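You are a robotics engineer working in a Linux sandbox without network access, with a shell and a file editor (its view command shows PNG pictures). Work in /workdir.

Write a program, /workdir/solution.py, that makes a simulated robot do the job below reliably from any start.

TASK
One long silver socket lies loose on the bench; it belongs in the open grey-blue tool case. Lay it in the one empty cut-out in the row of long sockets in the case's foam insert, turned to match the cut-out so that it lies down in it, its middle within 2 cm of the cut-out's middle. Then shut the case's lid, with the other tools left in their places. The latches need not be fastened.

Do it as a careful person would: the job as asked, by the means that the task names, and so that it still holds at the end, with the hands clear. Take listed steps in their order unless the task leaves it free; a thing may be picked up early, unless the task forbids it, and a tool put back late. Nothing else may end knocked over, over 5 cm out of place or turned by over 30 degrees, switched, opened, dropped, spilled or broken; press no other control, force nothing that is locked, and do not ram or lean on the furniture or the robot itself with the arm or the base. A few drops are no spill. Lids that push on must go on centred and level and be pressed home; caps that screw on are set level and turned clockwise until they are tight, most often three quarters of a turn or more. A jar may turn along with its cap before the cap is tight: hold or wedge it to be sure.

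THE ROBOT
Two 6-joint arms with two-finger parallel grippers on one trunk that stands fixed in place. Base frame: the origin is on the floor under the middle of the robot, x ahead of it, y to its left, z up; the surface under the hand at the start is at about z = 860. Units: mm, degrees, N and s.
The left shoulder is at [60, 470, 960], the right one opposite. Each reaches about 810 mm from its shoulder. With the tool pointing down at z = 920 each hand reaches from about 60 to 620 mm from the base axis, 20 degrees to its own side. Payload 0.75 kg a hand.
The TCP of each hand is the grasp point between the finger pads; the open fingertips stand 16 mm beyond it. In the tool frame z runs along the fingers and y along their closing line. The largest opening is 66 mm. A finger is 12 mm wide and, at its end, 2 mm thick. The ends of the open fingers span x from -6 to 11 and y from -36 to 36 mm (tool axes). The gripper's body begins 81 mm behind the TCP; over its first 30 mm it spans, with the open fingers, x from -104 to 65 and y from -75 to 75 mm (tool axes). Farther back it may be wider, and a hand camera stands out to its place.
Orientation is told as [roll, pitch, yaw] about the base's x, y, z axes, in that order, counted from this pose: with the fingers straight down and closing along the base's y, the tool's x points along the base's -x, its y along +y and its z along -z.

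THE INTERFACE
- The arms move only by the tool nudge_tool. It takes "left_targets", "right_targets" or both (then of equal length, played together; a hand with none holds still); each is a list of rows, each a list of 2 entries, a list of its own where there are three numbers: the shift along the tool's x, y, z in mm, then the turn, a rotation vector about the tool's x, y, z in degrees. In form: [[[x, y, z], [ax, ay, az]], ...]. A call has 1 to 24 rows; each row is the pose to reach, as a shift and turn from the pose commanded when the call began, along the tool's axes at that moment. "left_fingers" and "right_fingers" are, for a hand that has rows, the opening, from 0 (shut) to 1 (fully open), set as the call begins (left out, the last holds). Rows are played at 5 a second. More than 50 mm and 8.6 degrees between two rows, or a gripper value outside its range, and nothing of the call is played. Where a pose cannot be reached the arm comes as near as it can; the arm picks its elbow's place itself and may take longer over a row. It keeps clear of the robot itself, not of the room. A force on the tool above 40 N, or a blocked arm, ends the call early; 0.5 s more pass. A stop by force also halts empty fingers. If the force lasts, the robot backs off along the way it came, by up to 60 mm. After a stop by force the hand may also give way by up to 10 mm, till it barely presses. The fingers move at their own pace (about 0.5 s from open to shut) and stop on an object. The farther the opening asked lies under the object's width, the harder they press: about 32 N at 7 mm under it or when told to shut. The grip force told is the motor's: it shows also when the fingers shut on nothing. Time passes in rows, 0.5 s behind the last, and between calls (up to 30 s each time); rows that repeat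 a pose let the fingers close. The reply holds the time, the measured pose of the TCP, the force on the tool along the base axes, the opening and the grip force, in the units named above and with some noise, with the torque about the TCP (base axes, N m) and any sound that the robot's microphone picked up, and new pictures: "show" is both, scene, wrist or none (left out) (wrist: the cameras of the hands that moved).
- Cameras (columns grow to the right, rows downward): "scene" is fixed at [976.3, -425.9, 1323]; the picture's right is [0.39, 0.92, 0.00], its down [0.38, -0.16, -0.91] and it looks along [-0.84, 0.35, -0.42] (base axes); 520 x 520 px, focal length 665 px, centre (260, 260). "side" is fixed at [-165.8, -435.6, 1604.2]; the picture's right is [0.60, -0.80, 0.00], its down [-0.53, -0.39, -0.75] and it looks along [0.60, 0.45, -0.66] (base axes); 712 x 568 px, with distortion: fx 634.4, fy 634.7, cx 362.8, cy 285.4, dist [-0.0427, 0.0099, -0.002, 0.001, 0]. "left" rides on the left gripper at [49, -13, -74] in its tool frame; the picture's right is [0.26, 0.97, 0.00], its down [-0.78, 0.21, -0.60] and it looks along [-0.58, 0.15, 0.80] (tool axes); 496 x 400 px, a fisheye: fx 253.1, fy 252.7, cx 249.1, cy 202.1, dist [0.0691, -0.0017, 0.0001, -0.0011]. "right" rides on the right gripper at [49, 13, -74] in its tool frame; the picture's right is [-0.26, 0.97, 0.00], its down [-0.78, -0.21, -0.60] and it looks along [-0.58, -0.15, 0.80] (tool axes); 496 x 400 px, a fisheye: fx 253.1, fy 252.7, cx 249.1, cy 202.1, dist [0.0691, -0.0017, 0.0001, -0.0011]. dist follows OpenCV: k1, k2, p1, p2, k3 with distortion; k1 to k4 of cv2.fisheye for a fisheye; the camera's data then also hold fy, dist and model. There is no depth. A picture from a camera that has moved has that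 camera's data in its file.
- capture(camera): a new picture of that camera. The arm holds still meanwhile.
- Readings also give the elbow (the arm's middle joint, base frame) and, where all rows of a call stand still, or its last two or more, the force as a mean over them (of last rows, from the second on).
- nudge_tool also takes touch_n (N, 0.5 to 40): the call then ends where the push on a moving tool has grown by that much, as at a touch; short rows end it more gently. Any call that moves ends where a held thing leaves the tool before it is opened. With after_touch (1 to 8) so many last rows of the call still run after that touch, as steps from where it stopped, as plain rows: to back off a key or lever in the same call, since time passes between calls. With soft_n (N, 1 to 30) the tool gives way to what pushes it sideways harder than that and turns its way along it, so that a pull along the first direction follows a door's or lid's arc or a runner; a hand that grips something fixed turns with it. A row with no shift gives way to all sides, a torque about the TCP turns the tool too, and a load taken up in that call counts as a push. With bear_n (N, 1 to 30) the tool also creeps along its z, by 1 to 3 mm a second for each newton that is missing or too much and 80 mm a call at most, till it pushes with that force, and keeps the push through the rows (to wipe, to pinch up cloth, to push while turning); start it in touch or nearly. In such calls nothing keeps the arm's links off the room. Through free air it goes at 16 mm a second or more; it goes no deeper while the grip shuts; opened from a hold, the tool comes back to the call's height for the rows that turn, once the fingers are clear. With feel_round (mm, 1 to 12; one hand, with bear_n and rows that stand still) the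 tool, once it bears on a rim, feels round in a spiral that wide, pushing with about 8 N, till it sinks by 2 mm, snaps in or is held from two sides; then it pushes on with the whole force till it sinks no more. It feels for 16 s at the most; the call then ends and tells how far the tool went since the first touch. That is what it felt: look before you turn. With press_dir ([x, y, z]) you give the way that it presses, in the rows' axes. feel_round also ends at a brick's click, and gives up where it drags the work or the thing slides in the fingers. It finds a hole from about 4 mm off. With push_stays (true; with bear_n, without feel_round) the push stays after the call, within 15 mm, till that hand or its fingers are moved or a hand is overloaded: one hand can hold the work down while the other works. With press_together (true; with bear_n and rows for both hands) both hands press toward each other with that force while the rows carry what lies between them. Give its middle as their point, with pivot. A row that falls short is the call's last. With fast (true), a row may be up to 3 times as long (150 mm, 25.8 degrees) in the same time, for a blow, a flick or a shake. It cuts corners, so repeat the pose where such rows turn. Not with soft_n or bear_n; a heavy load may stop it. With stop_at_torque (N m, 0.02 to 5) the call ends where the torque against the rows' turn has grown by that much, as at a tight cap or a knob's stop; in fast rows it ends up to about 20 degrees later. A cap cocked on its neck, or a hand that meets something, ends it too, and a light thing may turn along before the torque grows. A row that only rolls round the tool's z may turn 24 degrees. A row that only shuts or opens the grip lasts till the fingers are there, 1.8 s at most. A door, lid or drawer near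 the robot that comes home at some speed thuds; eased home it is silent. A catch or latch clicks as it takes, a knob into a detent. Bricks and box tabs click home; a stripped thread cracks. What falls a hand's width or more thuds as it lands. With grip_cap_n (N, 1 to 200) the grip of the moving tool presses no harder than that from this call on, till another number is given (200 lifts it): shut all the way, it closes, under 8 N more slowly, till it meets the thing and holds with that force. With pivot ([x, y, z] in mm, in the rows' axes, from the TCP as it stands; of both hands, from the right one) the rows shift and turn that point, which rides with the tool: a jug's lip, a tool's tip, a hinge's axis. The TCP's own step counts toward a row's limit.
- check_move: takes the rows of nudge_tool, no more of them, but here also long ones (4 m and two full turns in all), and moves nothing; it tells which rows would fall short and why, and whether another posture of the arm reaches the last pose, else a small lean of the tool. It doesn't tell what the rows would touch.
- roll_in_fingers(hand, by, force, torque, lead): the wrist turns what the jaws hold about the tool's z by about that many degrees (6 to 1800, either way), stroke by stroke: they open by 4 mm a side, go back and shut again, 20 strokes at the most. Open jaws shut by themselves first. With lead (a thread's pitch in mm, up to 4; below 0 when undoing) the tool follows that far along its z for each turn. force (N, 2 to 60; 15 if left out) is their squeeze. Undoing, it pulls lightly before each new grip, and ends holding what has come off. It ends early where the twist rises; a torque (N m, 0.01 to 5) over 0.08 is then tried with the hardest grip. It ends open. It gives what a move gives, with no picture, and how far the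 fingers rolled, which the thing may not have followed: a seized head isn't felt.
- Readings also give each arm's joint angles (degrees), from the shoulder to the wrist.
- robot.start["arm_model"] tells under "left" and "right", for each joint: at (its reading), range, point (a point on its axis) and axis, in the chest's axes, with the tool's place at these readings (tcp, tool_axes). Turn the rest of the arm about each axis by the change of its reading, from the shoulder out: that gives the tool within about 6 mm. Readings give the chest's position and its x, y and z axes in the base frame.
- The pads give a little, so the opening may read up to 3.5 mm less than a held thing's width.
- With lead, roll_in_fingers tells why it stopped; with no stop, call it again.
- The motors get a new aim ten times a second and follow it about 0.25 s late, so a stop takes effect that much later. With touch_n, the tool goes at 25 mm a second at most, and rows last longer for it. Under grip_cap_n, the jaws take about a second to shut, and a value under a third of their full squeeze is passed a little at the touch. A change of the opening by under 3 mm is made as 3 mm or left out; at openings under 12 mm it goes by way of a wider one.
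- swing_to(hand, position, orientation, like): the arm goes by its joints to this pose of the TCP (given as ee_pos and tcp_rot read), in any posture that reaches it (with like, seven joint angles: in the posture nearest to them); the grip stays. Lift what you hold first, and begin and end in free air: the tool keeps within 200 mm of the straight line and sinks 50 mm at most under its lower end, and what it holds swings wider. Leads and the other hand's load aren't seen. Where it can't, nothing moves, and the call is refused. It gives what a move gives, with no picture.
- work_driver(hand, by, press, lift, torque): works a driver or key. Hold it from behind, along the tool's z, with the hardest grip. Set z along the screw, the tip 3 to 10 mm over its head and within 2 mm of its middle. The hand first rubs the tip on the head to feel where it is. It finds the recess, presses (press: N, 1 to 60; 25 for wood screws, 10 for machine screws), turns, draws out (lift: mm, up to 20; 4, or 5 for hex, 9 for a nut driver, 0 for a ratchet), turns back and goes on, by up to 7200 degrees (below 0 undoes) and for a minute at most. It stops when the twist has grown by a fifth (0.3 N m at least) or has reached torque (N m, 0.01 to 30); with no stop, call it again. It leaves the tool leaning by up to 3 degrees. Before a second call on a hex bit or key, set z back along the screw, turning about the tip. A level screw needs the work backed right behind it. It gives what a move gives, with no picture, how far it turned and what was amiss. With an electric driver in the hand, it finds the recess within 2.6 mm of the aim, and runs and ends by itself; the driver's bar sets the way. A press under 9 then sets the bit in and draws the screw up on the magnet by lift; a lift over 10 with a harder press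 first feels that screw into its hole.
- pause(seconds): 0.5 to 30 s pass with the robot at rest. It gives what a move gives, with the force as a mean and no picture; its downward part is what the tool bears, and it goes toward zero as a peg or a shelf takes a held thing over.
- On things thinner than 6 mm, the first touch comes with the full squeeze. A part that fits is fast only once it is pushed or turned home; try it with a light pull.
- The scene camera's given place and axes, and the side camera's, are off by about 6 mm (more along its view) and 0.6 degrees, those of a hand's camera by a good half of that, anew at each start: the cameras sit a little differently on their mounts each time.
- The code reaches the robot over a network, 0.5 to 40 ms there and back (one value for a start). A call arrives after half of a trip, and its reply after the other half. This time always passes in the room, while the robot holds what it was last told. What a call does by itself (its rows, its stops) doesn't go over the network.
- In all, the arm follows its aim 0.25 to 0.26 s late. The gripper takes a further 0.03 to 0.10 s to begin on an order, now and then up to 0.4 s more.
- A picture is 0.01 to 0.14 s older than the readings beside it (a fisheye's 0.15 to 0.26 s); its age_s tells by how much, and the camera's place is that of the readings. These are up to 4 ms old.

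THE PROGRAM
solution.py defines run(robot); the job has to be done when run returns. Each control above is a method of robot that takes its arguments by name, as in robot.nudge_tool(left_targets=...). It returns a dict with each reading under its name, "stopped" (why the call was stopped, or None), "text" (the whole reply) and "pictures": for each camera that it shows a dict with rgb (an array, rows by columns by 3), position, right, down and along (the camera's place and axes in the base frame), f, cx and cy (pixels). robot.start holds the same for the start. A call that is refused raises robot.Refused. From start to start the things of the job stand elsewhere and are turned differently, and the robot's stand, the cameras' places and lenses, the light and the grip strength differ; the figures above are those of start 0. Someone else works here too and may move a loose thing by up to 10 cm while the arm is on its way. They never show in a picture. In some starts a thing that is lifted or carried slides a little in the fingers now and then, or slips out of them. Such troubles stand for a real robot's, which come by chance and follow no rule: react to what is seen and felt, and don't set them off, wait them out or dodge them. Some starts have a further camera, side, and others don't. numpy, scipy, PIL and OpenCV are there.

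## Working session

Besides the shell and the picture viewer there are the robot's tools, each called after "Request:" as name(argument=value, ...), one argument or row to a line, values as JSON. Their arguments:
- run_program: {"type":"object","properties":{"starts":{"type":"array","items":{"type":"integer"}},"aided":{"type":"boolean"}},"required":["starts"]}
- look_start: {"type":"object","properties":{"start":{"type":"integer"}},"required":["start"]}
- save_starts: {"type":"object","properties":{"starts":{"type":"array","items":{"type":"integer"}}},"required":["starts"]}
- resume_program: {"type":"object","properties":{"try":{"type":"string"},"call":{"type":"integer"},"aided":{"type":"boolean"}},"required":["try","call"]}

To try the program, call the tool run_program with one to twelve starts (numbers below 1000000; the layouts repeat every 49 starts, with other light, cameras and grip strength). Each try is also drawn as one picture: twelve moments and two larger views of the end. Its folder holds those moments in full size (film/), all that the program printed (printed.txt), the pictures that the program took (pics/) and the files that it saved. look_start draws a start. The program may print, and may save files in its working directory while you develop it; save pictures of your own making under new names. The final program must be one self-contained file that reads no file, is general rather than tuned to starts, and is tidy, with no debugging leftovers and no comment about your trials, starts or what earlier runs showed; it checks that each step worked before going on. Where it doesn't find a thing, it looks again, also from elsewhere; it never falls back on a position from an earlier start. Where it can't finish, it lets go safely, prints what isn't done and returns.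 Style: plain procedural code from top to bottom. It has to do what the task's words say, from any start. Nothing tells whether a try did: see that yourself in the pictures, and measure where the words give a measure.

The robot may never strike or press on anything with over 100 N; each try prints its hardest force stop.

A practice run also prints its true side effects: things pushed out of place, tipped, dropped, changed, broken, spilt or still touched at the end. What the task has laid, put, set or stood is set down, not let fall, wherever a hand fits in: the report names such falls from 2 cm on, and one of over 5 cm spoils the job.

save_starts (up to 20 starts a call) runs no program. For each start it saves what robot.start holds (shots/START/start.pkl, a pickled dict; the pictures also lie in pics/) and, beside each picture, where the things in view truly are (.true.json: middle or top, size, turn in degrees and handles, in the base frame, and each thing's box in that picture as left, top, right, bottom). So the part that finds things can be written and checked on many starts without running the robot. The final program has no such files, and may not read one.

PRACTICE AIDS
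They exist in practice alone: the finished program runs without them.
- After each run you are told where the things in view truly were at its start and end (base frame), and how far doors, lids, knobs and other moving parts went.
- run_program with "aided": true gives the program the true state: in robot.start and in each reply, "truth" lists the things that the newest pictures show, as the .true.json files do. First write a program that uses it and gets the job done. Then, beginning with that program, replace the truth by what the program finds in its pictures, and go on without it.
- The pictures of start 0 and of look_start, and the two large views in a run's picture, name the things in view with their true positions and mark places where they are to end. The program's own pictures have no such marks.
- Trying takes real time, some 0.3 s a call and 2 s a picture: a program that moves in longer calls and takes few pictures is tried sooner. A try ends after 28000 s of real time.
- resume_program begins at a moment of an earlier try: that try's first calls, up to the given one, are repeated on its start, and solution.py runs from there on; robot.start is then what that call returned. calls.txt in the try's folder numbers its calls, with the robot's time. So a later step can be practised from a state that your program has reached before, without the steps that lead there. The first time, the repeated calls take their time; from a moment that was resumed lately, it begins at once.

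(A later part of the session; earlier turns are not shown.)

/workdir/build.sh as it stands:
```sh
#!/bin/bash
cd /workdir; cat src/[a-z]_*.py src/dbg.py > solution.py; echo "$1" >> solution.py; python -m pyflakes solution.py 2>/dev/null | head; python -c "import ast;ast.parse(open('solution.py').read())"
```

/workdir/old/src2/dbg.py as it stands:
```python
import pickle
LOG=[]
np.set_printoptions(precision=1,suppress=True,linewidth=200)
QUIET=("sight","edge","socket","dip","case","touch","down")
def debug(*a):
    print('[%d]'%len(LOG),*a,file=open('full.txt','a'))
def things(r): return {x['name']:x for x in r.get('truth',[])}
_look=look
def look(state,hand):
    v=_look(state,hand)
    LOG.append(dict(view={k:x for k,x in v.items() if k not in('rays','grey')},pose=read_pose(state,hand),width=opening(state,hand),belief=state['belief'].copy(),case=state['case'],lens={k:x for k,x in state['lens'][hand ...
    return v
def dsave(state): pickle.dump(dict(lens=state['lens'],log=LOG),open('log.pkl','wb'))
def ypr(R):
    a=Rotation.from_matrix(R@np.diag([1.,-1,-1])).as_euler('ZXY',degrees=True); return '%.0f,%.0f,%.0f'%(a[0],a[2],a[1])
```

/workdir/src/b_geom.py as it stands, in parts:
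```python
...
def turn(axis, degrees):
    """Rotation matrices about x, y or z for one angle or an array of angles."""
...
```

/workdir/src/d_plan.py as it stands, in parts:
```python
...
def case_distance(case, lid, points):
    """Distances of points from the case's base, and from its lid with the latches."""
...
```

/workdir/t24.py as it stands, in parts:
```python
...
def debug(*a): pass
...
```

```bash
cd /workdir && cat src/g_*.py src/h_*.py src/i_*.py src/j_*.py src/k_*.py
```

```text
# ---------------------------------------------------------------- choosing where to look and how to grip

GRIP_DEPTH = 11.0
PITCHES = np.arange(-45, 46, 5)
SIDE_OPENING, NARROW_OPENING = 36.0, 24.0


def viewpoints(state, hand, points, distance, sides=(UP,)):
    """Postures from which the hand's camera sees the points, the best first.

    A view from one of the given sides is preferred, and one that differs from those that this hand has had.
    """
    lens = state["lens"][hand]
    free = cv2.erode(between_fingers(lens, FULL_OPENING, 8).astype(np.uint8), np.ones((25, 25), np.uint8), borderValue=0)
    rots = tool_down(*lattice(range(-180, 180, 15), range(-40, 51, 10), range(-45, 46, 15)).T)
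    aim = rots @ unit(np.array([-0.14, 0.0, 1.0]))
    eyes = points.mean(0) - distance * aim
    positions = eyes - rots @ lens["eye"]
    joints = inverse(hand, positions, rots)
    usable = in_range(joints, -4)
    rots, aim, eyes, positions, joints = [values[usable] for values in (rots, aim, eyes, positions, joints)]
    share = is_seen(dict(lens, free=free), (points - positions[:, None]) @ rots).mean(-1)
    if state["case"]:
        sight_lines = np.linspace(points + 15 * UP, eyes[:, None], 40, axis=-2)
        share *= (case_distance(state["case"], state["lid"], sight_lines)[1].min(-1) > 4).mean(-1)
    cost = 80 * (1 - share) + 0.6 * len(sides) * np.degrees(np.arccos((-aim @ np.transpose(sides)).max(-1)))
    cost += 0.03 * np.abs(joints - read_joints(state, hand)).sum(-1)
    for earlier in state["looked"][hand][-3:]:
        cost += 0.5 * np.maximum(70 - np.linalg.norm(joints - earlier, axis=-1), 0)
    usable = (share > 0.5) & (aim[:, 2] < -0.6) & (clearance(state, hand, joints, FULL_OPENING) > 40)
    return joints[usable][np.argsort(cost[usable])]


def look_at(state, hand, points, distance, sides=(UP,)):
    """Take the hand's camera to where it sees the points and look; None if there is no such place."""
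    for joints in viewpoints(state, hand, points, distance, sides)[:4]:
        if travel(state, hand, joints):
            state["looked"][hand].append(joints)
            return look(state, hand)
    return None


def grip_options(state, hand, places, rolls, width, fingers_on):
    """The best tool rotation, and its cost, for each place (x, y, z, yaw of the tool's x) and each pitch."""
    places = np.reshape(places, (-1, 1, 1, 4))
    flip, roll = lattice([0, 180], rolls).T
    yaw, pitch, roll = np.broadcast_arrays(places[..., 3] + flip, PITCHES[:, None], roll)
    rot = tool_down(yaw, pitch, roll)
    cost = 0.2 * np.abs(pitch) + 0.15 * np.maximum(pitch, 0) + 0.5 * np.maximum(np.abs(pitch) - 25, 0) + 0.1 * roll ** 2
    for back in (GRIP_DEPTH, GRIP_DEPTH + 55):
        joints = inverse(hand, places[..., :3] - back * rot[..., 2], rot)
        margin = np.minimum(joints - JOINT_LOW, JOINT_HIGH - joints).min(-1)
        cost = np.where(margin > 1, cost + 0.8 * np.maximum(12 - margin, 0), np.inf)
        cost += 0.1 * np.maximum(80 - joints[..., 2], 0)
        possible = np.isfinite(cost)
        room = clearance(state, hand, joints[possible], width, fingers_on)
        cost[possible] += np.where(room > 10, np.maximum(30 - room, 0), np.inf)
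    return cost.min(-1), np.take_along_axis(rot, np.argmin(cost, -1)[..., None, None, None], 2)[:, :, 0]


def slot_middle(state):
    """The middle of a socket that lies in the empty cut-out."""
    return from_case(state["case"], np.array([SLOT_X[state["empty"]], SLOT_Y, FLOOR_Z + SOCKET_RADIUS]))


def relay_spots(state, middle):
    """Places and headings on the free bench where the socket could be set down, each with a cost."""
    near = min(middle[0], state["case"]["origin"][0]) if state["edge"] is None else state["edge"] + 55
    spots = lattice(near + np.array([0, 25, 55, 90]), np.arange(-200, 230, 30), [BENCH_Z + SOCKET_RADIUS], range(0, 180, 20))
    gap = np.minimum(*case_distance(state["case"], state["lid"], spots[:, :3]))
    cost = 0.03 * np.linalg.norm(spots[:, :3] - middle, axis=1) + 0.3 * np.maximum(near + 50 - spots[:, 0], 0)
    return spots[gap > 50], (cost + 0.3 * np.maximum(80 - gap, 0))[gap > 50]


def in_case(state, socket):
    return outside_case(to_case(state["case"], socket[0])) < 0


def plan_move(state, socket):
    """The best way to move the socket on: into its cut-out, or to a spot from where that can be done.

    Gives the hand, whether it grips the ends, its opening, the tool's rotation at both places, and the
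    spot, if any. A socket that lies askew in the case goes to the bench first, to be gripped afresh.
    """
    here = np.array([*socket[0], heading(socket[1][:, 0])])
    slot = [*slot_middle(state), state["case"]["yaw"] + 90]
    stray = in_case(state, socket)
    width, ground = (NARROW_OPENING, "foam") if stray else (SIDE_OPENING, "bench")
    plans, takes, lays = [], {}, {}
    for hand in HANDS:
        lay_cost, lay = grip_options(state, hand, slot, (-15, -8, 0, 8, 15), NARROW_OPENING, "foam")
        lays[hand] = lay_cost[0]
        take_cost, take = takes[hand] = grip_options(state, hand, here, (-10, -5, 0, 5, 10), width, ground)
        pitch = np.argmin(take_cost[0] + lays[hand])
        plans.append({"cost": np.inf if stray else take_cost[0, pitch] + lays[hand][pitch], "hand": hand, "spot": None,
                      "endwise": False, "width": width, "take": take[0, pitch], "leave": lay[0, pitch]})
    if min(plan["cost"] for plan in plans) > 35:
        spots, spot_cost = relay_spots(state, socket[0])
        sideways = {hand: grip_options(state, hand, spots, (-10, 0, 10), SIDE_OPENING, "bench") for hand in HANDS}
        onward = 25 + spot_cost + np.min([(sideways[hand][0] + lays[hand]).min(1) for hand in HANDS], 0)
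        change = np.abs(PITCHES[:, None] - PITCHES)
        for hand, endwise in itertools.product(HANDS, {False, not stray}):
            (take_cost, take), (leave_cost, leave) = takes[hand], sideways[hand]
            if endwise:
                take_cost, take = grip_options(state, hand, here + [0, 0, 0, 90], [0], FULL_OPENING, "bench")
                leave_cost, leave = grip_options(state, hand, spots + [0, 0, 0, 90], [0], FULL_OPENING, "bench")
            extra = 15 + 0.1 * change if endwise else np.where(change <= 5, change, np.inf)
            total = take_cost.T + extra + (leave_cost + onward[:, None])[:, None]
            spot, first, second = np.unravel_index(np.argmin(total), total.shape)
            plans.append({"cost": total.min(), "hand": hand, "spot": spots[spot, :3], "endwise": endwise,
                          "width": FULL_OPENING if endwise else width,
                          "take": take[0, first], "leave": leave[spot, second]})
    plan = min(plans, key=lambda plan: plan["cost"])
    if plan["cost"] == np.inf:
        raise GiveUp("no hand can take the socket where it lies")
    return plan


# ---------------------------------------------------------------- looking round

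FARTHEST = 540.0
SOCKET_PLACES = [(330, 120), (420, 160), (350, 280), (320, -40), (350, -200), (350, -380), (460, 20), (460, -250)]


def park(hand):
    """The posture in which a hand waits on its own side."""
    return inverse(hand, np.array([300.0, 0.9 * SHOULDER[hand][1], 1130.0]), tool_down(180))


def use_hand(state, hand):
    """Take the other hand out of the way."""
    other = HANDS[1 - HANDS.index(hand)]
    if np.abs(read_joints(state, other) - park(other)).max() > 10 and not travel(state, other, park(other)):
        raise GiveUp("the %s arm cannot get out of the way" % other)


def patch(x, y, size):
    return lattice(x + np.array([-size, 0, size]), y + np.array([-size, 0, size]), [BENCH_Z])


def find_case(state):
    """Look over the bench until the case is seen."""
    for x, y in ((400, -200), (400, -40), (480, -300), (320, -300), (400, 100), (500, -100), (300, -50), (400, 280)):
        hand = "left" if y > 0 else "right"
        use_hand(state, hand)
        view = look_at(state, hand, patch(x, y, 70), 380)
        if view and sight_case(state, view):
            return
    raise GiveUp("the open case was not found")


def study_case(state, hand):
    """Look at the case from several sides, which shows this arm's errors and the empty cut-out."""
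    for distance in (330, 280, 240, 400, 300):
        points = from_case(state["case"], FOAM_POINTS)
        if state["sightings"][hand] >= 3 and state["empty"] is not None:
            return
        if len(viewpoints(state, hand, points, distance)):
            use_hand(state, hand)
            view = look_at(state, hand, points, distance)
            if view:
                sight_case(state, view)


def view_into_case(state, hand, slants):
    """A picture of the open case, slanting so much along the row, and the case's pose in it."""
    for distance, viewer in itertools.product((230, 300, 380), sorted(HANDS, key=lambda other: other != hand)):
        points = from_case(state["case"], FOAM_POINTS)
        sides = unit(UP + np.outer(slants, case_pose(state)[1][:, 0]))
        if len(viewpoints(state, viewer, points, distance, sides)):
            use_hand(state, viewer)
            view = look_at(state, viewer, points, distance, sides)
            row = slot_middle(state) + lattice([-35, 0, 35], [-28, 28], [0]) @ case_pose(state)[1].T
            if view and sight_case(state, view) and is_seen(view, row).all():
                return view, fit_case(view, case_pose(state), None, (4, 2.5, 1.5, 1.0))[0]
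    raise GiveUp("the inside of the case cannot be seen")


def inspect_case(state, hand):
    """Gives whether the socket lies in its cut-out, and else its pose if it lies elsewhere in the case."""
    if lies_in_slot(*view_into_case(state, hand, [0.6, -0.6]), state["empty"]):
        return True, None
    return False, stray_in_case(*view_into_case(state, hand, [0.0]), state["empty"])


def bench_sockets(state, view, guesses, least=0.36):
    """The matches for a loose socket on the bench that score at least so much, the best first."""
    fits = [fit_socket(view, guess) for guess in guesses]
    debug("socket", view["hand"], [(round(fit[1], 2), fit[0][0][:2], round(heading(fit[0][1][:, 0]))) for fit in fits if fit[1] > 0.3])
    return [socket for socket, score in sorted(fits, key=lambda fit: -fit[1])
            if score > least and socket[0][0] > (state["edge"] or 0) + 4 and not in_case(state, socket)]


def socket_near(state, view, socket, least):
    """The socket in a picture, if it lies near where it is expected."""
    if in_case(state, socket):
        pose = refit_case(state, view)
        return pose and stray_in_case(view, pose, state["empty"])
    view = without_case(view, case_pose(state), state["lid"])
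    guesses = socket_guesses(view, socket[0][:2] - 110, socket[0][:2] + 110)
    near = [guess for guess in guesses if np.linalg.norm(guess[0] - socket[0]) < 60]
    return next(iter(bench_sockets(state, view, [socket] + near[:3], least)), None)


def find_socket(state, places):
    """Look over the bench for the loose socket, and confirm it by a second, closer look."""
    for x, y in places:
        hand = "left" if y > 0 else "right"
        use_hand(state, hand)
        view = look_at(state, hand, patch(x, y, 70), 330)
        if not view:
            continue
        view = without_case(view, case_pose(state), state["lid"])
        if state["edge"] is None and state["sightings"][hand] > 1:
            state["edge"] = front_edge(view)
        guesses = socket_guesses(view, ((state["edge"] or 220) - 40, y - 330), (600, y + 330))
        for guess in [guess for guess in bench_sockets(state, view, guesses) if guess[0][0] < FARTHEST][:2]:
            view = look_at(state, hand, patch(*guess[0][:2], 25), 220)
            socket = view and socket_near(state, view, guess, 0.36)
            if socket:
                return socket
    raise GiveUp("the loose socket was not found")


# ---------------------------------------------------------------- moving the socket

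def feel_down(state, hand, direction, depth):
    """Move along a downward direction in small steps until the TCP no longer sinks; True at such a touch."""
    start, rot = read_pose(state, hand)
    sunk = 0.0
    for aim in np.arange(3.5, depth + 7, 3.5):
        follow(state, hand, [inverse(hand, start - aim * direction / direction[2], rot)], learn=False)
        before, sunk = sunk, start[2] - read_pose(state, hand)[0][2]
        if aim - sunk > 4 and sunk - before < 1.2:
            debug("touch", round(sunk, 1), "of", aim, state["reading"][hand + "_ft_force"])
            return True
    return False


def back_off(state, hand, distance):
    position, rot = read_pose(state, hand)
    return follow(state, hand, [inverse(hand, position - distance * rot[:, 2], rot)], 15.0)


def ease_up(state, hand):
    """Stop pressing, by commanding the middle of the span in which friction holds each joint where it is."""
    play(state, hand, [inverse(hand, *reported_pose(state, hand)) - state["lag"][hand].mean(0)] * 2)


def holds(state, plan):
    width = SOCKET_LENGTH if plan["endwise"] else 2 * SOCKET_RADIUS
    return width - 5 < opening(state, plan["hand"]) < width + 4


def fingertip_height(state, hand):
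    position, rot = read_pose(state, hand)
    tips = lattice([-6, 8], np.array([-1, 1]) * (opening(state, hand) / 2 + 1), [TIP])
    return (position + tips @ rot.T)[:, 2].min()


def camera_place(state, hand):
    return camera_pose(state, state["belief"], hand, inverse(hand, *reported_pose(state, hand)))[0]


def level_with_fingertips(state, hand, socket):
    """The socket's pose moved along the line of sight, so that it lies on what the fingertips touch."""
    eye = camera_place(state, hand)
    return at_height(eye, socket[0] - eye, fingertip_height(state, hand) + SOCKET_RADIUS)[1], socket[1]


def come_astride(state, plan, socket):
    """Bring the open fingers down on both sides of the socket, by sight and at last by touch.

    Gives where the socket was last seen, and whether the fingers are in place.
    """
    hand, rot = plan["hand"], plan["take"]
    if not travel(state, hand, inverse(hand, socket[0] - (GRIP_DEPTH + 55) * rot[:, 2], rot)):
        return socket, False
    for back, touch in ((25, False), (12, True), (6, True), (6, True)):
        view = look(state, hand)
        seen = socket_near(state, view, socket, 0.25)
        if not seen:
            return None, False
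        if unit(view["eye"] - seen[0])[2] < 0.5:
            seen = seen[0], socket[1]  # So flat a view does not tell how the socket is turned.
        twist = wrap(heading(seen[1][:, 0]) - heading(socket[1][:, 0]), 180)
        if np.linalg.norm(seen[0] - socket[0]) > 30 or abs(twist) > 20:
            return seen, False
        socket, rot = seen, turn("z", twist) @ rot
        miss = (socket[0] - read_pose(state, hand)[0]) @ read_pose(state, hand)[1]
        debug("astride", back, miss, round(twist))
        if back == 6 and (np.abs(miss[:2]) < ([3, 5] if plan["endwise"] else [5, 5])).all():
            return socket, True
        if back == 6:
            back_off(state, hand, 8)
        if not settle(state, hand, socket[0] - (GRIP_DEPTH + back) * rot[:, 2], rot, 1.5):
            return socket, False
        if touch and not feel_down(state, hand, rot[:, 2], 28):
            return socket, False
        if touch and in_case(state, socket):
            return socket, True
        if touch:
            socket = level_with_fingertips(state, hand, socket)
    return socket, False


def pick_up(state, plan, socket):
    """Grip the socket and lift it. Gives where it was last seen, and its pose in the tool if it is held."""
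    hand = plan["hand"]
    use_hand(state, hand)
    set_fingers(state, hand, plan["width"])
    socket, astride = come_astride(state, plan, socket)
    if astride:
        ease_up(state, hand)
        set_fingers(state, hand, 0)
        socket = level_with_fingertips(state, hand, socket)
        debug("gripped", opening(state, hand), (socket[0] - read_pose(state, hand)[0]) @ read_pose(state, hand)[1])
        if not holds(state, plan):
            set_fingers(state, hand, plan["width"])
    position, rot = read_pose(state, hand)
    back_off(state, hand, 35)
    if not astride:
        return socket, None
    if not holds(state, plan):
        return None, None
    along = rot[:, 1] if plan["endwise"] else rot[:, 0]
    return socket, ((socket[0] - position) @ rot * [1, 0, 1], rot.T @ turn("z", heading(along)))


def set_down(state, plan, held, spot, rot):
    """Put the socket on the bench. Gives where it should lie, or None if it was not put there."""
    hand, goal = plan["hand"], spot - rot @ held[0]
    arrived = (travel(state, hand, inverse(hand, goal - 45 * rot[:, 2], rot))
               and follow(state, hand, [inverse(hand, goal - 18 * rot[:, 2], rot)], 15.0)
               and holds(state, plan) and feel_down(state, hand, rot[:, 2], 45) and holds(state, plan))
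    if not arrived:
        return None
    ease_up(state, hand)
    position, rot = read_pose(state, hand)
    set_fingers(state, hand, FULL_OPENING if plan["endwise"] else 30)
    back_off(state, hand, 55)
    middle = position + rot @ held[0]
    return np.array([*middle[:2], BENCH_Z + SOCKET_RADIUS]), turn("z", heading(rot @ held[1][:, 0]))


def held_and_case(state, hand, held):
    """From one picture: the socket's pose in the tool, and the pose of the case (None if it is not there)."""
    view = look(state, hand)
    position, rot = read_pose(state, hand)
    unmasked = dict(view, free=state["lens"][hand]["free"])
    middle, axis = position + rot @ held[0], rot @ held[1][:, 0]
    stayed, slid = [match_outline(unmasked, middle, axis, (reach, 2.0)) for reach in (1.5, 12.0)]
    score, point = slid if slid[0] > max(stayed[0] + 0.1, 0.42) else stayed
    debug("held", opening(state, hand), round(stayed[0], 2), (stayed[1] - position) @ rot, round(slid[0], 2), (slid[1] - position) @ rot)
    if score > 0.35:
        held = (point - position) @ rot * [1, 0.6, 1], held[1]
    corners = (lattice([-28, 28], [-8, 8], [-8, 8]) @ held[1].T + held[0]) @ rot.T + position
    return held, refit_case(state, dict(view, free=view["free"] & ~outline_mask(view, corners, 2)))


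def lower_to_foam(state, plan, held):
    """Bring the socket down on the foam over its cut-out, a few millimetres short of the far end.

    Gives the direction toward that end, which is the one away from the shoulder, or None if it failed.
    """
    hand, rot = plan["hand"], plan["leave"]
    if not travel(state, hand, inverse(hand, slot_middle(state) - (GRIP_DEPTH + 50) * rot[:, 2], rot)):
        return None
    for height, tolerance in ((21, 2.0), (13, 1.0), (13, 0.8)):
        held, case = held_and_case(state, hand, held)
        if not (case and holds(state, plan)):
            return None
        on_foam = case[0] + case[1] @ [SLOT_X[state["empty"]], SLOT_Y, FOAM_Z + SOCKET_RADIUS]
        away = case[1][:, 1] * np.sign(case[1][:, 1] @ (on_foam - SHOULDER[hand]))
        rot = turn("z", wrap(heading(away) - heading(rot @ held[1][:, 0]), 180)) @ rot
        goal = on_foam - 4 * away - rot @ held[0]
        hover = goal + height * UP - 1.5 * away
        debug("dip", "move", (hover - read_pose(state, hand)[0]) @ case[1])
        if not settle(state, hand, hover, rot, tolerance):
            return None
    if SABOTAGE and sabotage(state, hand, hover, rot, away): return None
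    sight = on_foam - camera_place(state, hand)
    for last in (False, False, True):
        if not (feel_down(state, hand, -UP, 24) and holds(state, plan)):
            return None
        # A touch higher or lower than expected shows by how much the depth was misjudged along the line of sight.
        miss = read_pose(state, hand)[0] - goal
        beyond = (miss - np.clip(miss[2], -5, 5) * sight / sight[2]) @ away
        debug("down", miss @ case[1], round(beyond, 1))
        if abs(beyond) < 2.5 and miss[2] < 7 or last:
            return away
        hover -= (beyond if miss[2] < 7 else -3) * away
        if not settle(state, hand, hover, rot, 1.0):
            return None


def slide_home(state, hand, away):
    """Let the socket's far end tip into the cut-out, grip it lightly, slide it up to the end wall and let go."""
    ease_up(state, hand)
    set_fingers(state, hand, 21)
    debug("open"); look(state, hand)
    set_fingers(state, hand, 10)
    position, rot = read_pose(state, hand)
    follow(state, hand, [inverse(hand, position + 9 * away - UP, rot)], 3.0, learn=False)
    debug("slid", (read_pose(state, hand)[0] - position) @ np.c_[np.cross(away, UP), away, UP], opening(state, hand))
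    set_fingers(state, hand, 22)
    state["doubt"][18:, 18:] += np.diag([25.0, 25.0, 1.0])
    back_off(state, hand, 50)


def lay_in(state, plan, held):
    away = lower_to_foam(state, plan, held)
    if away is not None:
        slide_home(state, plan["hand"], away)


# ---------------------------------------------------------------- shutting the lid

def straddle(angle, lean):
    """Where (y, z in the case frame) the open fingertips' middle goes to have the lid between them at an angle.

    The outer fingertip stays a little inside the arc of the lid's edge.
    """
    middles = lattice(np.arange(-110, 60, 2), np.arange(20, 110, 2))
    half = FULL_OPENING / 2 * np.array([np.cos(np.radians(lean)), np.sin(np.radians(lean))])
    tips = middles[:, None] + [-half, half]
    miss = 1.7 * (np.degrees(np.arctan2(tips[..., 1], -tips[..., 0])).mean(1) - angle)
    return HINGE[1:] + middles[np.argmin(np.hypot(miss, np.linalg.norm(tips, axis=-1).max(1) - (LID_LENGTH - 19)))]


def lid_route(first_lean, last_lean):
    """Rows of fingertip place, lean toward the front and lid angle: astride the lid's edge, round to shut, off it."""
    corner = HINGE + turn("x", -LID_OPEN) @ [0, -LID_LENGTH, LID_DEPTH]
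    route = [(*(corner + turn("x", first_lean) @ [0, -15, rise])[1:], first_lean, LID_OPEN) for rise in (55, -14)]
    for angle in np.linspace(LID_OPEN - 7, 29, 11):
        lean = np.interp(angle, [55, LID_OPEN], [last_lean, first_lean])
        route.append((*straddle(angle, lean), lean, angle - 10))
    half = (turn("x", last_lean) @ [0, FULL_OPENING / 2, 0])[1:]
    for front_tip in ([-47, RIM_Z + 11], [-56, RIM_Z + 8], [-68, RIM_Z + 8]):
        route.append((*(half + front_tip), last_lean, 5.0))
    return np.array(route)


def plan_lid(state):
    """The hand and the joint waypoints for shutting the lid; the first lies clear of it."""
    plans = []
    for first_lean, last_lean in lattice([0, 10, 20, 30, 40], [30, 45]):
        y, z, lean, lid = lid_route(first_lean, last_lean).T
        for hand, side, pitch, x in itertools.product(HANDS, (0, 180), range(-40, 41, 10), (0, -85, 85)):
            rots = case_pose(state)[1] @ turn("x", lean) @ tool_down(side, pitch)
            positions = from_case(state["case"], np.c_[x + 0 * y, y, z]) - TIP * rots[..., 2]
            positions -= 15 * np.sin(np.radians(pitch)) * turn("z", state["case"]["yaw"] + side)[:, 0]
            joints = inverse(hand, positions, rots)
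            margin = np.minimum(joints - JOINT_LOW + [0, 0, 12, 0, 0, 0], JOINT_HIGH - joints).min()
            if margin > 0 and np.abs(np.diff(joints, axis=0)).max() < 30:
                room = clearance(dict(state, lid=lid), hand, joints, FULL_OPENING, "lid").min()
                cost = 0.005 * pitch ** 2 + 0.01 * first_lean ** 2 + 0.1 * last_lean + 0.15 * abs(x)
                plans.append((cost + max(15 - margin, 0) + 2 * max(20 - room, 0), hand, joints))
                debug_plan[round(plans[-1][0], 6)] = int(first_lean), int(last_lean), side, pitch, x, round(margin), round(room)
    if not plans:
        raise GiveUp("the lid is out of reach")
    debug("lid plan", debug_plan[round(min(plan[0] for plan in plans), 6)])
    return min(plans, key=lambda plan: plan[0])[1:]


def swing_lid(state, hand, joints):
    """Tip the lid over with the back finger and ease it down on the front finger; True if the tools are hidden then."""
    use_hand(state, hand)
    set_fingers(state, hand, FULL_OPENING)
    if not travel(state, hand, joints[0]):
        return False
    before = state["case"]["origin"]
    sight_case(state, look(state, hand))
    if np.linalg.norm(state["case"]["origin"] - before) > 12 or not follow(state, hand, joints[1:2], 15.0):
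        return False
    follow(state, hand, joints[2:], 5.0, learn=False)
    shut = refit_case(state, look(state, hand)) is None
    position, rot = read_pose(state, hand)
    follow(state, hand, [inverse(hand, position + 40 * UP, rot)], 15.0)
    return shut


def press_lid(state, hand):
    """Press the lid home with the fingertips; True if they meet it as low as a shut lid is."""
    set_fingers(state, hand, 8)
    top = from_case(state["case"], np.array([0, -32, HINGE[2] + LID_DEPTH]))
    places = [[*top + 30 * UP, yaw] for yaw in range(0, 180, 30)]
    cost, rots = grip_options(state, hand, places, (-20, -10, 0, 10, 20), 8, "foam")
    rot = rots.reshape(-1, 3, 3)[np.argmin(cost)]
    debug("press", ypr(rot), round(cost.min()))
    touched = (travel(state, hand, inverse(hand, top - TIP * rot[:, 2] + 40 * UP, rot))
               and settle(state, hand, top - TIP * rot[:, 2] + 18 * UP, rot) and feel_down(state, hand, -UP, 28))
    gap = fingertip_height(state, hand) - top[2]
    debug("lid gap", touched, round(gap, 1))
    back_off(state, hand, 60)
    return touched and abs(gap) < 12


# ---------------------------------------------------------------- the job

def get_ready(state):
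    """Learn the cameras, park the hands, and find the case and its empty cut-out."""
    for hand in HANDS:
        state["lens"][hand] = make_lens(state["reading"]["pictures"][hand], *reported_pose(state, hand))
    for hand in HANDS:
        swing(state, hand, park(hand))
    find_case(state)
    for hand in HANDS[::-1]:
        study_case(state, hand)
    if state["empty"] is None:
        raise GiveUp("no empty cut-out was found")


def stow_socket(state):
    """Move the socket, by way of the bench if need be, until it is seen to lie in its cut-out."""
    socket, places = None, list(SOCKET_PLACES)
    for _ in range(10):
        socket = socket or find_socket(state, places)
        plan = plan_move(state, socket)
        hand, was = plan["hand"], socket
        debug("PLAN", hand, round(plan["cost"]), plan["endwise"], plan["spot"], ypr(plan["take"]), ypr(plan["leave"]), "edge", state["edge"])
        places = [was[0][:2]] + ([] if plan["spot"] is None else [plan["spot"][:2]]) + SOCKET_PLACES
        socket, held = pick_up(state, plan, socket)
        if socket and not held:
            continue
        if held and plan["spot"] is None:
            socket = lay_in(state, plan, held)
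        elif held:
            socket = set_down(state, plan, held, plan["spot"], plan["leave"])
        if holds(state, plan):
            view_into_case(state, hand, [0.0])
            socket = set_down(state, plan, held, was[0], plan["take"])
        if holds(state, plan):
            raise GiveUp("the socket could not be put down")
        if not socket:
            set_fingers(state, hand, SIDE_OPENING)
            seated, socket = inspect_case(state, hand)
            if seated:
                return
    raise GiveUp("the socket does not stay in its cut-out")


def shut_case(state):
    """Shut the lid and press it home."""
    for _ in range(3):
        hand, joints = plan_lid(state)
        if swing_lid(state, hand, joints):
            state["lid"] = 0.0
            if press_lid(state, hand):
                return
            state["lid"] = LID_OPEN
        view_into_case(state, hand, [0.0])
    raise GiveUp("the lid does not shut")


def withdraw(state):
    """Set down whatever is still held, and park both hands."""
    for hand in state["command"]:
        if state["reading"][hand + "_grip_force"] > 5 and opening(state, hand) > 9:
            feel_down(state, hand, -UP, fingertip_height(state, hand) - BENCH_Z + 10)
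            set_fingers(state, hand, min(opening(state, hand) + 12, FULL_OPENING))
            back_off(state, hand, 50)
        travel(state, hand, park(hand))


def run(robot):
    state = new_state(robot)
    undone = "the socket is not in its cut-out and the lid is not shut"
    try:
        get_ready(state)
        stow_socket(state)
        undone = "the lid is not shut"
        shut_case(state)
    except (GiveUp, robot.Refused) as reason:
        print("Not done: %s (%s)." % (undone, reason))
    try:
        withdraw(state)
    except robot.Refused as reason:
        print("Not done: the hands are not parked (%s)." % reason)
```

```bash
cd /workdir && cat > extra_moved.py <<'EOF'
_find_socket=find_socket
_ONCE=[1]
def find_socket(state, places):
    s=_find_socket(state, places)
    if _ONCE:
        _ONCE.pop()
        rng=np.random.default_rng(int(abs(s[0][0]*1000))%9973)
        for _ in range(200):
            a=rng.uniform(0,2*np.pi); d=rng.uniform(50,100)
            p=s[0]+d*np.array([np.cos(a),np.sin(a),0])
            if min(case_distance(state['case'],state['lid'],p))>45 and p[0]>(state['edge'] or 260)+20 and p[0]<480: break
        debug('FAKE shift',p-s[0])
        s=(p,turn('z',rng.uniform(-40,40))@s[1])
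    return s
EOF
./build.sh "$(cat extra_moved.py)"; cat rep.sh
```

```text
#!/bin/bash
# rep.sh RUN [pattern]
for d in $(ls -d /workdir/runs/$1_start* | sort -V); do echo "== $(basename $d)"; grep -E "${2:-PLAN|gripped|inspect|lid|shut|laid}" $d/full.txt | sed -e 's/np.float64//g; s/array//g; s/  */ /g; s/\[ /[/g' | cut -c1-${3:-150}; done
```

Request:
run_program(
  starts=[54,61,68,75],
)

```text
start 54: the program ran to its end; ended at 230 s after 135 calls; force stops 0; side effects: none; picture: runs/018_start54/film.png
truly, at the start (base frame, mm): 10 mm deep socket middle [335.0, 200.0, 867.0], turned -90.0 degrees; tool case foam top [395.0, -164.0, 874.0], turned -46.0 degrees; tool case lid middle [462.0, -99.0, 933.0], turned to 105.0 degrees (shut 0.0, open 105.0); tool case left latch middle [432.0, -61.0, 1006.0], turned to 80.0 degrees (shut 0.0, open 80.0); tool case right latch middle [499.0, -130.0, 1006.0], turned to 80.0 degrees (shut 0.0, open 80.0); 11 mm deep socket middle [350.0, -150.0, 874.0], turned -46.0 degrees; 12 mm deep socket middle [333.0, -132.0, 874.0], turned -46.0 degrees; 13 mm deep socket middle [315.0, -114.0, 875.0], turned -46.0 degrees; 9 mm deep socket middle [388.0, -189.0, 872.0], turned -46.0 degrees; tee handle head middle [375.0, -124.0, 875.0], slid to -0.0 (shut 0.0, open 47.0); sliding tee handle middle [375.0, -124.0, 872.0], turned -46.0 degrees; 8 mm deep socket middle [407.0, -208.0, 872.0], turned -46.0 degrees; tool case middle [394.0, -165.0, 872.0], turned -46.0 degrees; spinner handle middle [402.0, -122.0, 877.0], turned -136.0 degrees; 7 mm deep socket middle [425.0, -227.0, 872.0], turned -46.0 degrees; 6 mm deep socket middle [444.0, -246.0, 872.0], turned -46.0 degrees
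truly, at the end (base frame, mm): 10 mm deep socket middle [379.0, -162.0, 873.0], turned -45.0 degrees; tool case foam top [404.0, -157.0, 874.0], turned -45.0 degrees; tool case lid middle [404.0, -157.0, 904.0], turned to -0.0 degrees (shut 0.0, open 105.0); tool case right latch middle [387.0, -241.0, 890.0], turned to 79.7 degrees (shut 0.0, open 80.0); tool case left latch middle [320.0, -172.0, 890.0], turned to 79.7 degrees (shut 0.0, open 80.0); 6 mm deep socket middle [453.0, -238.0, 872.0], turned -45.0 degrees; 8 mm deep socket middle [416.0, -200.0, 872.0], turned -46.0 degrees; 9 mm deep socket middle [397.0, -182.0, 872.0], turned -46.0 degrees; tool case middle [403.0, -158.0, 872.0], turned -45.0 degrees; 11 mm deep socket middle [359.0, -143.0, 874.0], turned -45.0 degrees; 12 mm deep socket middle [342.0, -126.0, 874.0], turned -45.0 degrees; 13 mm deep socket middle [323.0, -107.0, 875.0], turned -45.0 degrees; microfibre cloth middle [620.0, -461.0, 866.0], its own corners [[508.0, -382.0, 863.0], [534.0, -555.0, 863.0], [731.0, -538.0, 864.0], [706.0, -353.0, 863.0]], 95% lying open; breaker bar head middle [576.0, 261.0, 866.0], turned to -0.0 degrees (shut 0.0, open 90.0); 13 mm socket middle [620.0, 270.0, 873.0], turned -82.0 degrees; long extension bar middle [585.0, 204.0, 866.0], turned -174.0 degrees
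truly, parts that move: tool case lid turns from 0 (shut) to 105 (open) degrees: 105 at the start, -0 to 105 on the way, -0 at the end; tool case left latch turns from 0 (shut) to 80 (open) degrees: 80 at the start, 79.7 to 80 on the way, 79.7 at the end; tool case right latch turns from 0 (shut) to 80 (open) degrees: 80 at the start, 79.7 to 80 on the way, 79.7 at the end; tee handle head slides from 0 (shut) to 47 (open) mm: -0 at the start, -0 to -0 on the way, -0 at the end; universal joint tip turns from 0 (shut) to 40 (open) degrees: 0 at the start, 0 to 0 on the way, 0 at the end; universal joint cross turns from 0 (shut) to 40 (open) degrees: 0 at the start, 0 to 0 on the way, -0 at the end; breaker bar head turns from 0 (shut) to 90 (open) degrees: -0 at the start, -0 to -0 on the way, -0 at the end; ratchet drive square turns from 0 (shut) to 360 (open) degrees: -0 at the start, -0 to -0 on the way, -0 at the end

start 61: the program ran to its end; ended at 267 s after 141 calls; force stops 0; side effects: none; picture: runs/018_start61/film.png
truly, at the start (base frame, mm): 10 mm deep socket middle [335.0, 150.0, 867.0], turned -90.0 degrees; tool case foam top [442.0, -202.0, 874.0], turned -70.0 degrees; tool case lid middle [529.0, -170.0, 933.0], turned to 105.0 degrees (shut 0.0, open 105.0); tool case left latch middle [517.0, -123.0, 1006.0], turned to 80.0 degrees (shut 0.0, open 80.0); 12 mm deep socket middle [398.0, -148.0, 874.0], turned -70.0 degrees; 11 mm deep socket middle [407.0, -171.0, 874.0], turned -70.0 degrees; 13 mm deep socket middle [389.0, -124.0, 875.0], turned -70.0 degrees; tool case right latch middle [551.0, -213.0, 1006.0], turned to 80.0 degrees (shut 0.0, open 80.0); 9 mm deep socket middle [426.0, -222.0, 872.0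], turned -70.0 degrees; tee handle head middle [440.0, -157.0, 875.0], slid to -0.0 (shut 0.0, open 47.0); 8 mm deep socket middle [435.0, -247.0, 872.0], turned -70.0 degrees; sliding tee handle middle [440.0, -157.0, 872.0], turned -70.0 degrees; tool case middle [440.0, -203.0, 872.0], turned -70.0 degrees; spinner handle middle [466.0, -166.0, 877.0], turned -160.0 degrees; 7 mm deep socket middle [444.0, -272.0, 872.0], turned -69.0 degrees; 6 mm deep socket middle [453.0, -297.0, 872.0], turned -69.0 degrees
truly, at the end (base frame, mm): 10 mm deep socket middle [422.0, -195.0, 873.0], turned -70.0 degrees; tool case foam top [448.0, -199.0, 874.0], turned -70.0 degrees; tool case lid middle [448.0, -199.0, 904.0], turned to -0.0 degrees (shut 0.0, open 105.0); tool case right latch middle [398.0, -269.0, 890.0], turned to 79.7 degrees (shut 0.0, open 80.0); 6 mm deep socket middle [459.0, -294.0, 872.0], turned -70.0 degrees; 7 mm deep socket middle [450.0, -269.0, 872.0], turned -69.0 degrees; 8 mm deep socket middle [441.0, -244.0, 872.0], turned -70.0 degrees; tool case left latch middle [364.0, -179.0, 890.0], turned to 79.7 degrees (shut 0.0, open 80.0); 9 mm deep socket middle [432.0, -219.0, 872.0], turned -70.0 degrees; parts tray middle [550.0, 435.0, 870.0], turned -94.0 degrees; tool case middle [446.0, -200.0, 872.0], turned -70.0 degrees; 11 mm deep socket middle [413.0, -168.0, 874.0], turned -70.0 degrees; 12 mm deep socket middle [404.0, -145.0, 874.0], turned -70.0 degrees; 13 mm deep socket middle [395.0, -121.0, 875.0], turned -70.0 degrees; microfibre cloth middle [620.0, -511.0, 866.0], its own corners [[508.0, -432.0, 863.0], [534.0, -605.0, 863.0], [731.0, -588.0, 864.0], [706.0, -403.0, 863.0]], 95% lying open; breaker bar head middle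 [576.0, 211.0, 866.0], turned to -0.0 degrees (shut 0.0, open 90.0)
truly, parts that move: tool case lid turns from 0 (shut) to 105 (open) degrees: 105 at the start, -0 to 105 on the way, -0 at the end; tool case left latch turns from 0 (shut) to 80 (open) degrees: 80 at the start, 79.7 to 80 on the way, 79.7 at the end; tool case right latch turns from 0 (shut) to 80 (open) degrees: 80 at the start, 79.7 to 80 on the way, 79.7 at the end; tee handle head slides from 0 (shut) to 47 (open) mm: -0 at the start, -0 to -0 on the way, -0 at the end; universal joint tip turns from 0 (shut) to 40 (open) degrees: 0 at the start, 0 to 0 on the way, 0 at the end; universal joint cross turns from 0 (shut) to 40 (open) degrees: 0 at the start, 0 to 0 on the way, -0 at the end; ratchet drive square turns from 0 (shut) to 360 (open) degrees: -0 at the start, -0 to -0 on the way, -0 at the end; breaker bar head turns from 0 (shut) to 90 (open) degrees: -0 at the start, -0 to -0 on the way, -0 at the end

start 68: the program ran to its end; ended at 200 s after 104 calls; force stops 0; side effects: none; picture: runs/018_start68/film.png
truly, at the start (base frame, mm): 10 mm deep socket middle [335.0, 150.0, 867.0], turned -90.0 degrees; tool case foam top [361.0, -80.0, 874.0], turned -81.0 degrees; tool case lid middle [453.0, -65.0, 933.0], turned to 105.0 degrees (shut 0.0, open 105.0); tool case left latch middle [450.0, -17.0, 1006.0], turned to 80.0 degrees (shut 0.0, open 80.0); tool case right latch middle [466.0, -112.0, 1006.0], turned to 80.0 degrees (shut 0.0, open 80.0); 13 mm deep socket middle [324.0, 7.0, 875.0], turned -81.0 degrees; 12 mm deep socket middle [329.0, -19.0, 874.0], turned -81.0 degrees; 11 mm deep socket middle [332.0, -43.0, 874.0], turned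 -81.0 degrees; tee handle head middle [367.0, -35.0, 875.0], slid to -0.0 (shut 0.0, open 47.0); spinner handle middle [391.0, -50.0, 877.0], turned -171.0 degrees; sliding tee handle middle [367.0, -35.0, 872.0], turned -81.0 degrees; 6 mm deep socket middle [354.0, -175.0, 872.0], turned -81.0 degrees; 7 mm deep socket middle [350.0, -149.0, 872.0], turned -81.0 degrees; 8 mm deep socket middle [345.0, -123.0, 872.0], turned -81.0 degrees; 9 mm deep socket middle [341.0, -97.0, 872.0], turned -81.0 degrees; tool case middle [359.0, -80.0, 872.0], turned -81.0 degrees
truly, at the end (base frame, mm): 10 mm deep socket middle [340.0, -65.0, 873.0], turned -83.0 degrees; tool case foam top [363.0, -75.0, 874.0], turned -83.0 degrees; tool case lid middle [363.0, -75.0, 904.0], turned to -0.0 degrees (shut 0.0, open 105.0); parts tray middle [550.0, 435.0, 870.0], turned -94.0 degrees; 6 mm deep socket middle [353.0, -168.0, 872.0], turned -83.0 degrees; tool case right latch middle [298.0, -132.0, 890.0], turned to 79.6 degrees (shut 0.0, open 80.0); universal joint tip middle [411.0, -160.0, 872.0], turned to 0.0 degrees (shut 0.0, open 40.0); 7 mm deep socket middle [349.0, -143.0, 872.0], turned -83.0 degrees; universal joint cross middle [410.0, -150.0, 872.0], turned to -0.0 degrees (shut 0.0, open 40.0); universal joint middle [408.0, -140.0, 872.0], turned -83.0 degrees; 8 mm deep socket middle [346.0, -116.0, 872.0], turned -83.0 degrees; microfibre cloth middle [620.0, -511.0, 866.0], its own corners [[508.0, -432.0, 863.0], [534.0, -605.0, 863.0], [731.0, -588.0, 864.0], [706.0, -403.0, 863.0]], 95% lying open; 9 mm deep socket middle [343.0, -90.0, 872.0], turned -83.0 degrees; breaker bar head middle [576.0, 211.0, 866.0], turned to -0.0 degrees (shut 0.0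, open 90.0); tool case middle [361.0, -76.0, 872.0], turned -83.0 degrees
truly, parts that move: tool case lid turns from 0 (shut) to 105 (open) degrees: 105 at the start, -0 to 105 on the way, -0 at the end; tool case left latch turns from 0 (shut) to 80 (open) degrees: 80 at the start, 79.6 to 80 on the way, 79.6 at the end; tool case right latch turns from 0 (shut) to 80 (open) degrees: 80 at the start, 79.6 to 80 on the way, 79.6 at the end; tee handle head slides from 0 (shut) to 47 (open) mm: -0 at the start, -0 to -0 on the way, -0 at the end; universal joint tip turns from 0 (shut) to 40 (open) degrees: 0 at the start, 0 to 0 on the way, 0 at the end; universal joint cross turns from 0 (shut) to 40 (open) degrees: 0 at the start, 0 to 0 on the way, -0 at the end; ratchet drive square turns from 0 (shut) to 360 (open) degrees: -0 at the start, -0 to -0 on the way, -0 at the end; breaker bar head turns from 0 (shut) to 90 (open) degrees: -0 at the start, -0 to -0 on the way, -0 at the end

start 75: the program ran to its end; ended at 258 s after 160 calls; force stops 0; side effects: none; picture: runs/018_start75/film.png
truly, at the start (base frame, mm): 10 mm deep socket middle [335.0, 100.0, 867.0], turned -90.0 degrees; tool case foam top [393.0, -184.0, 874.0], turned -61.0 degrees; tool case lid middle [475.0, -139.0, 933.0], turned to 105.0 degrees (shut 0.0, open 105.0); tool case right latch middle [502.0, -179.0, 1006.0], turned to 80.0 degrees (shut 0.0, open 80.0); 6 mm deep socket middle [418.0, -276.0, 872.0], turned -61.0 degrees; 7 mm deep socket middle [405.0, -253.0, 872.0], turned -61.0 degrees; 8 mm deep socket middle [392.0, -229.0, 872.0], turned -62.0 degrees; 9 mm deep socket middle [380.0, -206.0, 872.0], turned -62.0 degrees; tool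 case left latch middle [456.0, -95.0, 1006.0], turned to 80.0 degrees (shut 0.0, open 80.0); universal joint tip middle [468.0, -244.0, 872.0], turned to 0.0 degrees (shut 0.0, open 40.0); universal joint cross middle [463.0, -235.0, 872.0], turned to 0.0 degrees (shut 0.0, open 40.0); tool case middle [391.0, -185.0, 872.0], turned -61.0 degrees; universal joint middle [458.0, -226.0, 872.0], turned 46.0 degrees; 11 mm deep socket middle [354.0, -159.0, 874.0], turned -61.0 degrees; tee handle head middle [384.0, -140.0, 875.0], slid to -0.0 (shut 0.0, open 47.0); parts tray middle [550.0, 385.0, 870.0], turned -94.0 degrees
truly, at the end (base frame, mm): 10 mm deep socket middle [374.0, -181.0, 873.0], turned -61.0 degrees; tool case foam top [399.0, -182.0, 874.0], turned -61.0 degrees; tool case lid middle [399.0, -182.0, 904.0], turned to -0.0 degrees (shut 0.0, open 105.0); tool case right latch middle [360.0, -258.0, 890.0], turned to 79.5 degrees (shut 0.0, open 80.0); 6 mm deep socket middle [424.0, -273.0, 872.0], turned -61.0 degrees; 7 mm deep socket middle [411.0, -250.0, 872.0], turned -61.0 degrees; 8 mm deep socket middle [398.0, -226.0, 872.0], turned -61.0 degrees; tool case left latch middle [313.0, -175.0, 890.0], turned to 79.5 degrees (shut 0.0, open 80.0); 9 mm deep socket middle [385.0, -203.0, 872.0], turned -61.0 degrees; universal joint tip middle [474.0, -242.0, 872.0], turned to 0.0 degrees (shut 0.0, open 40.0); universal joint cross middle [469.0, -233.0, 872.0], turned to -0.0 degrees (shut 0.0, open 40.0); universal joint middle [464.0, -224.0, 872.0], turned -61.0 degrees; tool case middle [397.0, -183.0, 872.0], turned -61.0 degrees; parts tray middle [550.0, 385.0, 870.0], turned -94.0 degrees; 11 mm deep socket middle [359.0, -157.0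, 874.0], turned -61.0 degrees; 12 mm deep socket middle [347.0, -135.0, 874.0], turned -61.0 degrees
truly, parts that move: tool case lid turns from 0 (shut) to 105 (open) degrees: 105 at the start, -0 to 105 on the way, -0 at the end; tool case right latch turns from 0 (shut) to 80 (open) degrees: 80 at the start, 79.5 to 80 on the way, 79.5 at the end; tool case left latch turns from 0 (shut) to 80 (open) degrees: 80 at the start, 79.5 to 80 on the way, 79.5 at the end; universal joint tip turns from 0 (shut) to 40 (open) degrees: 0 at the start, 0 to 0 on the way, 0 at the end; universal joint cross turns from 0 (shut) to 40 (open) degrees: 0 at the start, 0 to 0 on the way, -0 at the end; tee handle head slides from 0 (shut) to 47 (open) mm: -0 at the start, -0 to -0 on the way, -0 at the end; breaker bar head turns from 0 (shut) to 90 (open) degrees: -0 at the start, -0 to -0 on the way, -0 at the end; ratchet drive square turns from 0 (shut) to 360 (open) degrees: -0 at the start, -0 to -0 on the way, -0 at the end
```

```bash
cd /workdir && ./rep.sh 018 "FAKE|PLAN|astride|gripped|slot|lid gap|stray |socket" 190
```

```text
== 018_start54
[7] socket left [(0.66, ([327.6, 204. ]), 0)]
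[8] socket left [(0.61, ([328.5, 199.4]), 3), (0.61, ([328.6, 199.5]), 2)]
[8] FAKE shift [-59. 64.7 0. ]
[8] PLAN left 55 False [308. 70. 867.] 144,0,0 40,0,0 edge 228.0
[9] socket left []
[11] stray area 3
[12] socket left [(0.6, ([328.4, 198.1]), -2), (0.35, ([542.6, 553.7]), 6), (0.43, ([578.4, 578.3]), 52), (0.36, ([501.9, 525.8]), 92), (0.52, ([201.7, 230.9]), 163)]
[13] socket left [(0.66, ([328.8, 196.1]), -2), (0.66, ([328.9, 196.1]), 0)]
[13] PLAN left 53 False [308. 70. 867.] -0,0,0 40,0,0 edge 228.0
[14] socket left [(0.72, ([327.1, 196.5]), -1), (0.72, ([327.3, 196.5]), -1)]
[14] astride 25 [-1.8 -0.6 66.7] -1
[15] socket left [(0.68, ([327. , 196.2]), 0), (0.68, ([327. , 196.2]), 0)]
[15] astride 12 [-0.5 1.7 35.2] 1
[16] socket left [(0.6, ([326.2, 196.3]), 0), (0.59, ([325.6, 196.6]), 0)]
[16] astride 6 [-2. 0.5 9.2] 0
[16] gripped 13.2 [-1. 0.5 9.1]
[16] PLAN right 17 False None -140,20,0 -136,20,0 edge 228.0
[17] socket right [(0.46, ([307.4, 69.1]), 39), (0.46, ([307.4, 69.1]), 39)]
[17] astride 25 [-1. -0.4 64.7] -1
[18] socket right [(0.38, ([308.3, 69.4]), 37), (0.39, ([307.9, 68.6]), 42)]
[18] astride 12 [-0.1 -1.8 35.5] 3
[19] socket right [(0.52, ([309. , 71.2]), 40), (0.43, ([307.4, 70.1]), 39)]
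[19] astride 6 [-0.4 0.4 11.7] -2
[19] gripped 13.2 [7. 1.1 8.9]
[24] slot 0 1.0 shift 0.8 [-24.5 26.5 -25.5 26. -25. 25.5] aside 1.4 eye [-120. -23.2 217. ]
[26] lid gap True 0.6
== 018_start61
[7] socket left [(0.61, ([327.5, 143.2]), -1), (0.38, ([203. , 46.9]), 34), (0.31, ([187.3, -43. ]), 120), (0.39, ([203.6, 106.1]), 152)]
[8] socket left [(0.67, ([330. , 143.2]), 0), (0.66, ([330. , 143.2]), 0)]
[8] FAKE shift [59.7 -38.3 0. ]
[8] PLAN left 40 False [336. 40. 867.] -2,0,0 40,0,0 edge 226.0
[9] socket left []
[12] stray area 0
[13] socket left [(0.67, ([327.2, 144.9]), 0), (0.31, ([214.4, 213.6]), 75), (0.32, ([230.5, 28.4]), 70), (0.39, ([589.5, 88.6]), 94)]
[14] socket left [(0.66, ([331.7, 145.9]), -1), (0.66, ([331.7, 145.9]), -1)]
[14] PLAN left 40 False [336. 70. 867.] -1,0,0 80,0,0 edge 226.0
[15] socket left [(0.71, ([328.7, 143.1]), 0), (0.71, ([328.6, 143.2]), 0)]
[15] astride 25 [-2.8 3.3 66.2] 1
[16] socket left [(0.63, ([328.9, 143.7]), 0), (0.63, ([328.9, 143.7]), 0)]
[16] astride 12 [-0.6 0.1 36.8] 0
[17] socket left [(0.54, ([327.7, 144.1]), 0), (0.48, ([327., 144.]), 0)]
[17] astride 6 [-0.9 -1.7 9.2] 0
[17] gripped 13.3 [-0.1 -1.5 9.1]
[17] PLAN right 12 False None 80,-25,0 20,-25,0 edge 226.0
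[18] socket right [(0.63, ([337.8, 71.8]), 78), (0.63, ([337.8, 71.8]), 78)]
[18] astride 25 [2.5 2.6 65.4] -2
[19] socket right [(0.64, ([339. , 72.1]), 79), (0.64, ([339. , 72.2]), 80)]
[19] astride 12 [0.6 1. 35.4] 1
[20] socket right [(0.54, ([338.4, 69.6]), 79), (0.63, ([338.6, 71.8]), 78)]
[20] astride 6 [-1.5 -0.2 8.3] -1
[20] gripped 13.3 [-2.3 -0.4 10. ]
[25] slot 0 1.0 shift -0.8 [-27. 25. -26.5 26. -26. 25.5] aside -2.2 eye [120.1 -11.2 210.4]
[27] lid gap True -1.2
== 018_start68
[8] socket left [(0.57, ([328.6, 147.5]), 3), (0.31, ([225.5, 93.6]), 107), (0.31, ([226.9, 113.7]), 108)]
[9] socket left [(0.67, ([330.1, 148.2]), 1), (0.66, ([330.6, 148. ]), 1)]
[9] FAKE shift [44.4 -42.9 0. ]
[9] PLAN right 45 False None 41,-35,0 9,-35,0 edge 226.0
[10] socket right [(0.48, ([341. , 153.3]), -3)]
[10] PLAN left 33 False None -3,-15,0 9,-15,-15 edge 226.0
[11] socket left [(0.7, ([331.2, 148. ]), 0), (0.7, ([331.2, 148.1]), -1)]
[11] astride 25 [-10.8 4.5 64.8] 2
[12] socket left [(0.69, ([331.2, 147.8]), 0), (0.69, ([331.3, 147.8]), 0)]
[12] astride 12 [0.4 -0.9 36.8] 1
[13] socket left [(0.55, ([329.6, 146.8]), 2), (0.62, ([331.8, 147.7]), -1)]
[13] astride 6 [-0.3 -0.6 8.4] -1
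[13] gripped 13.3 [-1.2 0.4 10.1]
[19] slot 0 1.0 shift -0.6 [-26. 25. -26. 26. -25.5 26. ] aside -0.9 eye [119.4 -25. 205.7]
[21] lid gap True 6.5
== 018_start75
[7] socket left [(0.6, ([334.3, 94. ]), 1), (0.44, ([226. , 82.4]), 91), (0.34, ([209.8, 107. ]), 151)]
[8] socket left [(0.69, ([336.3, 93. ]), 0), (0.69, ([336.3, 93.5]), 0)]
[8] FAKE shift [-68.9 -32.4 0. ]
[8] PLAN right 23 False None 158,-5,-10 28,-5,-8 edge 232.0
[9] socket right []
[11] stray area 0
[12] socket left [(0.55, ([340. , 94.3]), 0), (0.41, ([212.6, 79.9]), 154)]
[13] socket left [(0.67, ([339.5, 96.9]), 0), (0.67, ([339.5, 96.8]), 0)]
[13] PLAN left 39 False [342. 70. 867.] -0,0,0 40,0,0 edge 232.0
[14] socket left [(0.72, ([340.1, 96.5]), 0), (0.72, ([340.1, 96.5]), 0)]
[14] astride 25 [2.1 -0.6 63.2] 0
[15] socket left [(0.65, ([340.7, 97.1]), 0), (0.65, ([340.7, 97.1]), 0)]
[15] astride 12 [-0.3 -0.3 35.4] 0
[16] socket left [(0.6, ([340.6, 96.8]), 1), (0.6, ([340.8, 96.9]), 1)]
[16] astride 6 [0. 0.9 8.8] 1
[16] gripped 13.3 [0.1 1.1 9. ]
[16] PLAN right 13 False None 39,-25,0 29,-25,0 edge 232.0
[17] socket right [(0.68, ([340.8, 70.3]), 38), (0.67, ([340.5, 70.4]), 39)]
[17] astride 25 [-2.2 -2.1 63.7] -1
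[18] socket right [(0.69, ([340.6, 69.7]), 38), (0.68, ([340.6, 69.6]), 38)]
[18] astride 12 [-2.6 0.3 35.8] 0
[19] socket right [(0.61, ([337.9, 68.7]), 38), (0.69, ([340.2, 70.5]), 39)]
[19] astride 6 [-1. 1.9 3.3] 1
[19] gripped 12.9 [-4.8 0.8 8.9]
[24] slot 0 1.0 shift 0.4 [-24.5 27. -25. 27. -24.5 26. ] aside -2.2 eye [125.2 -45.3 200.9]
[26] lid gap True 0.0
```

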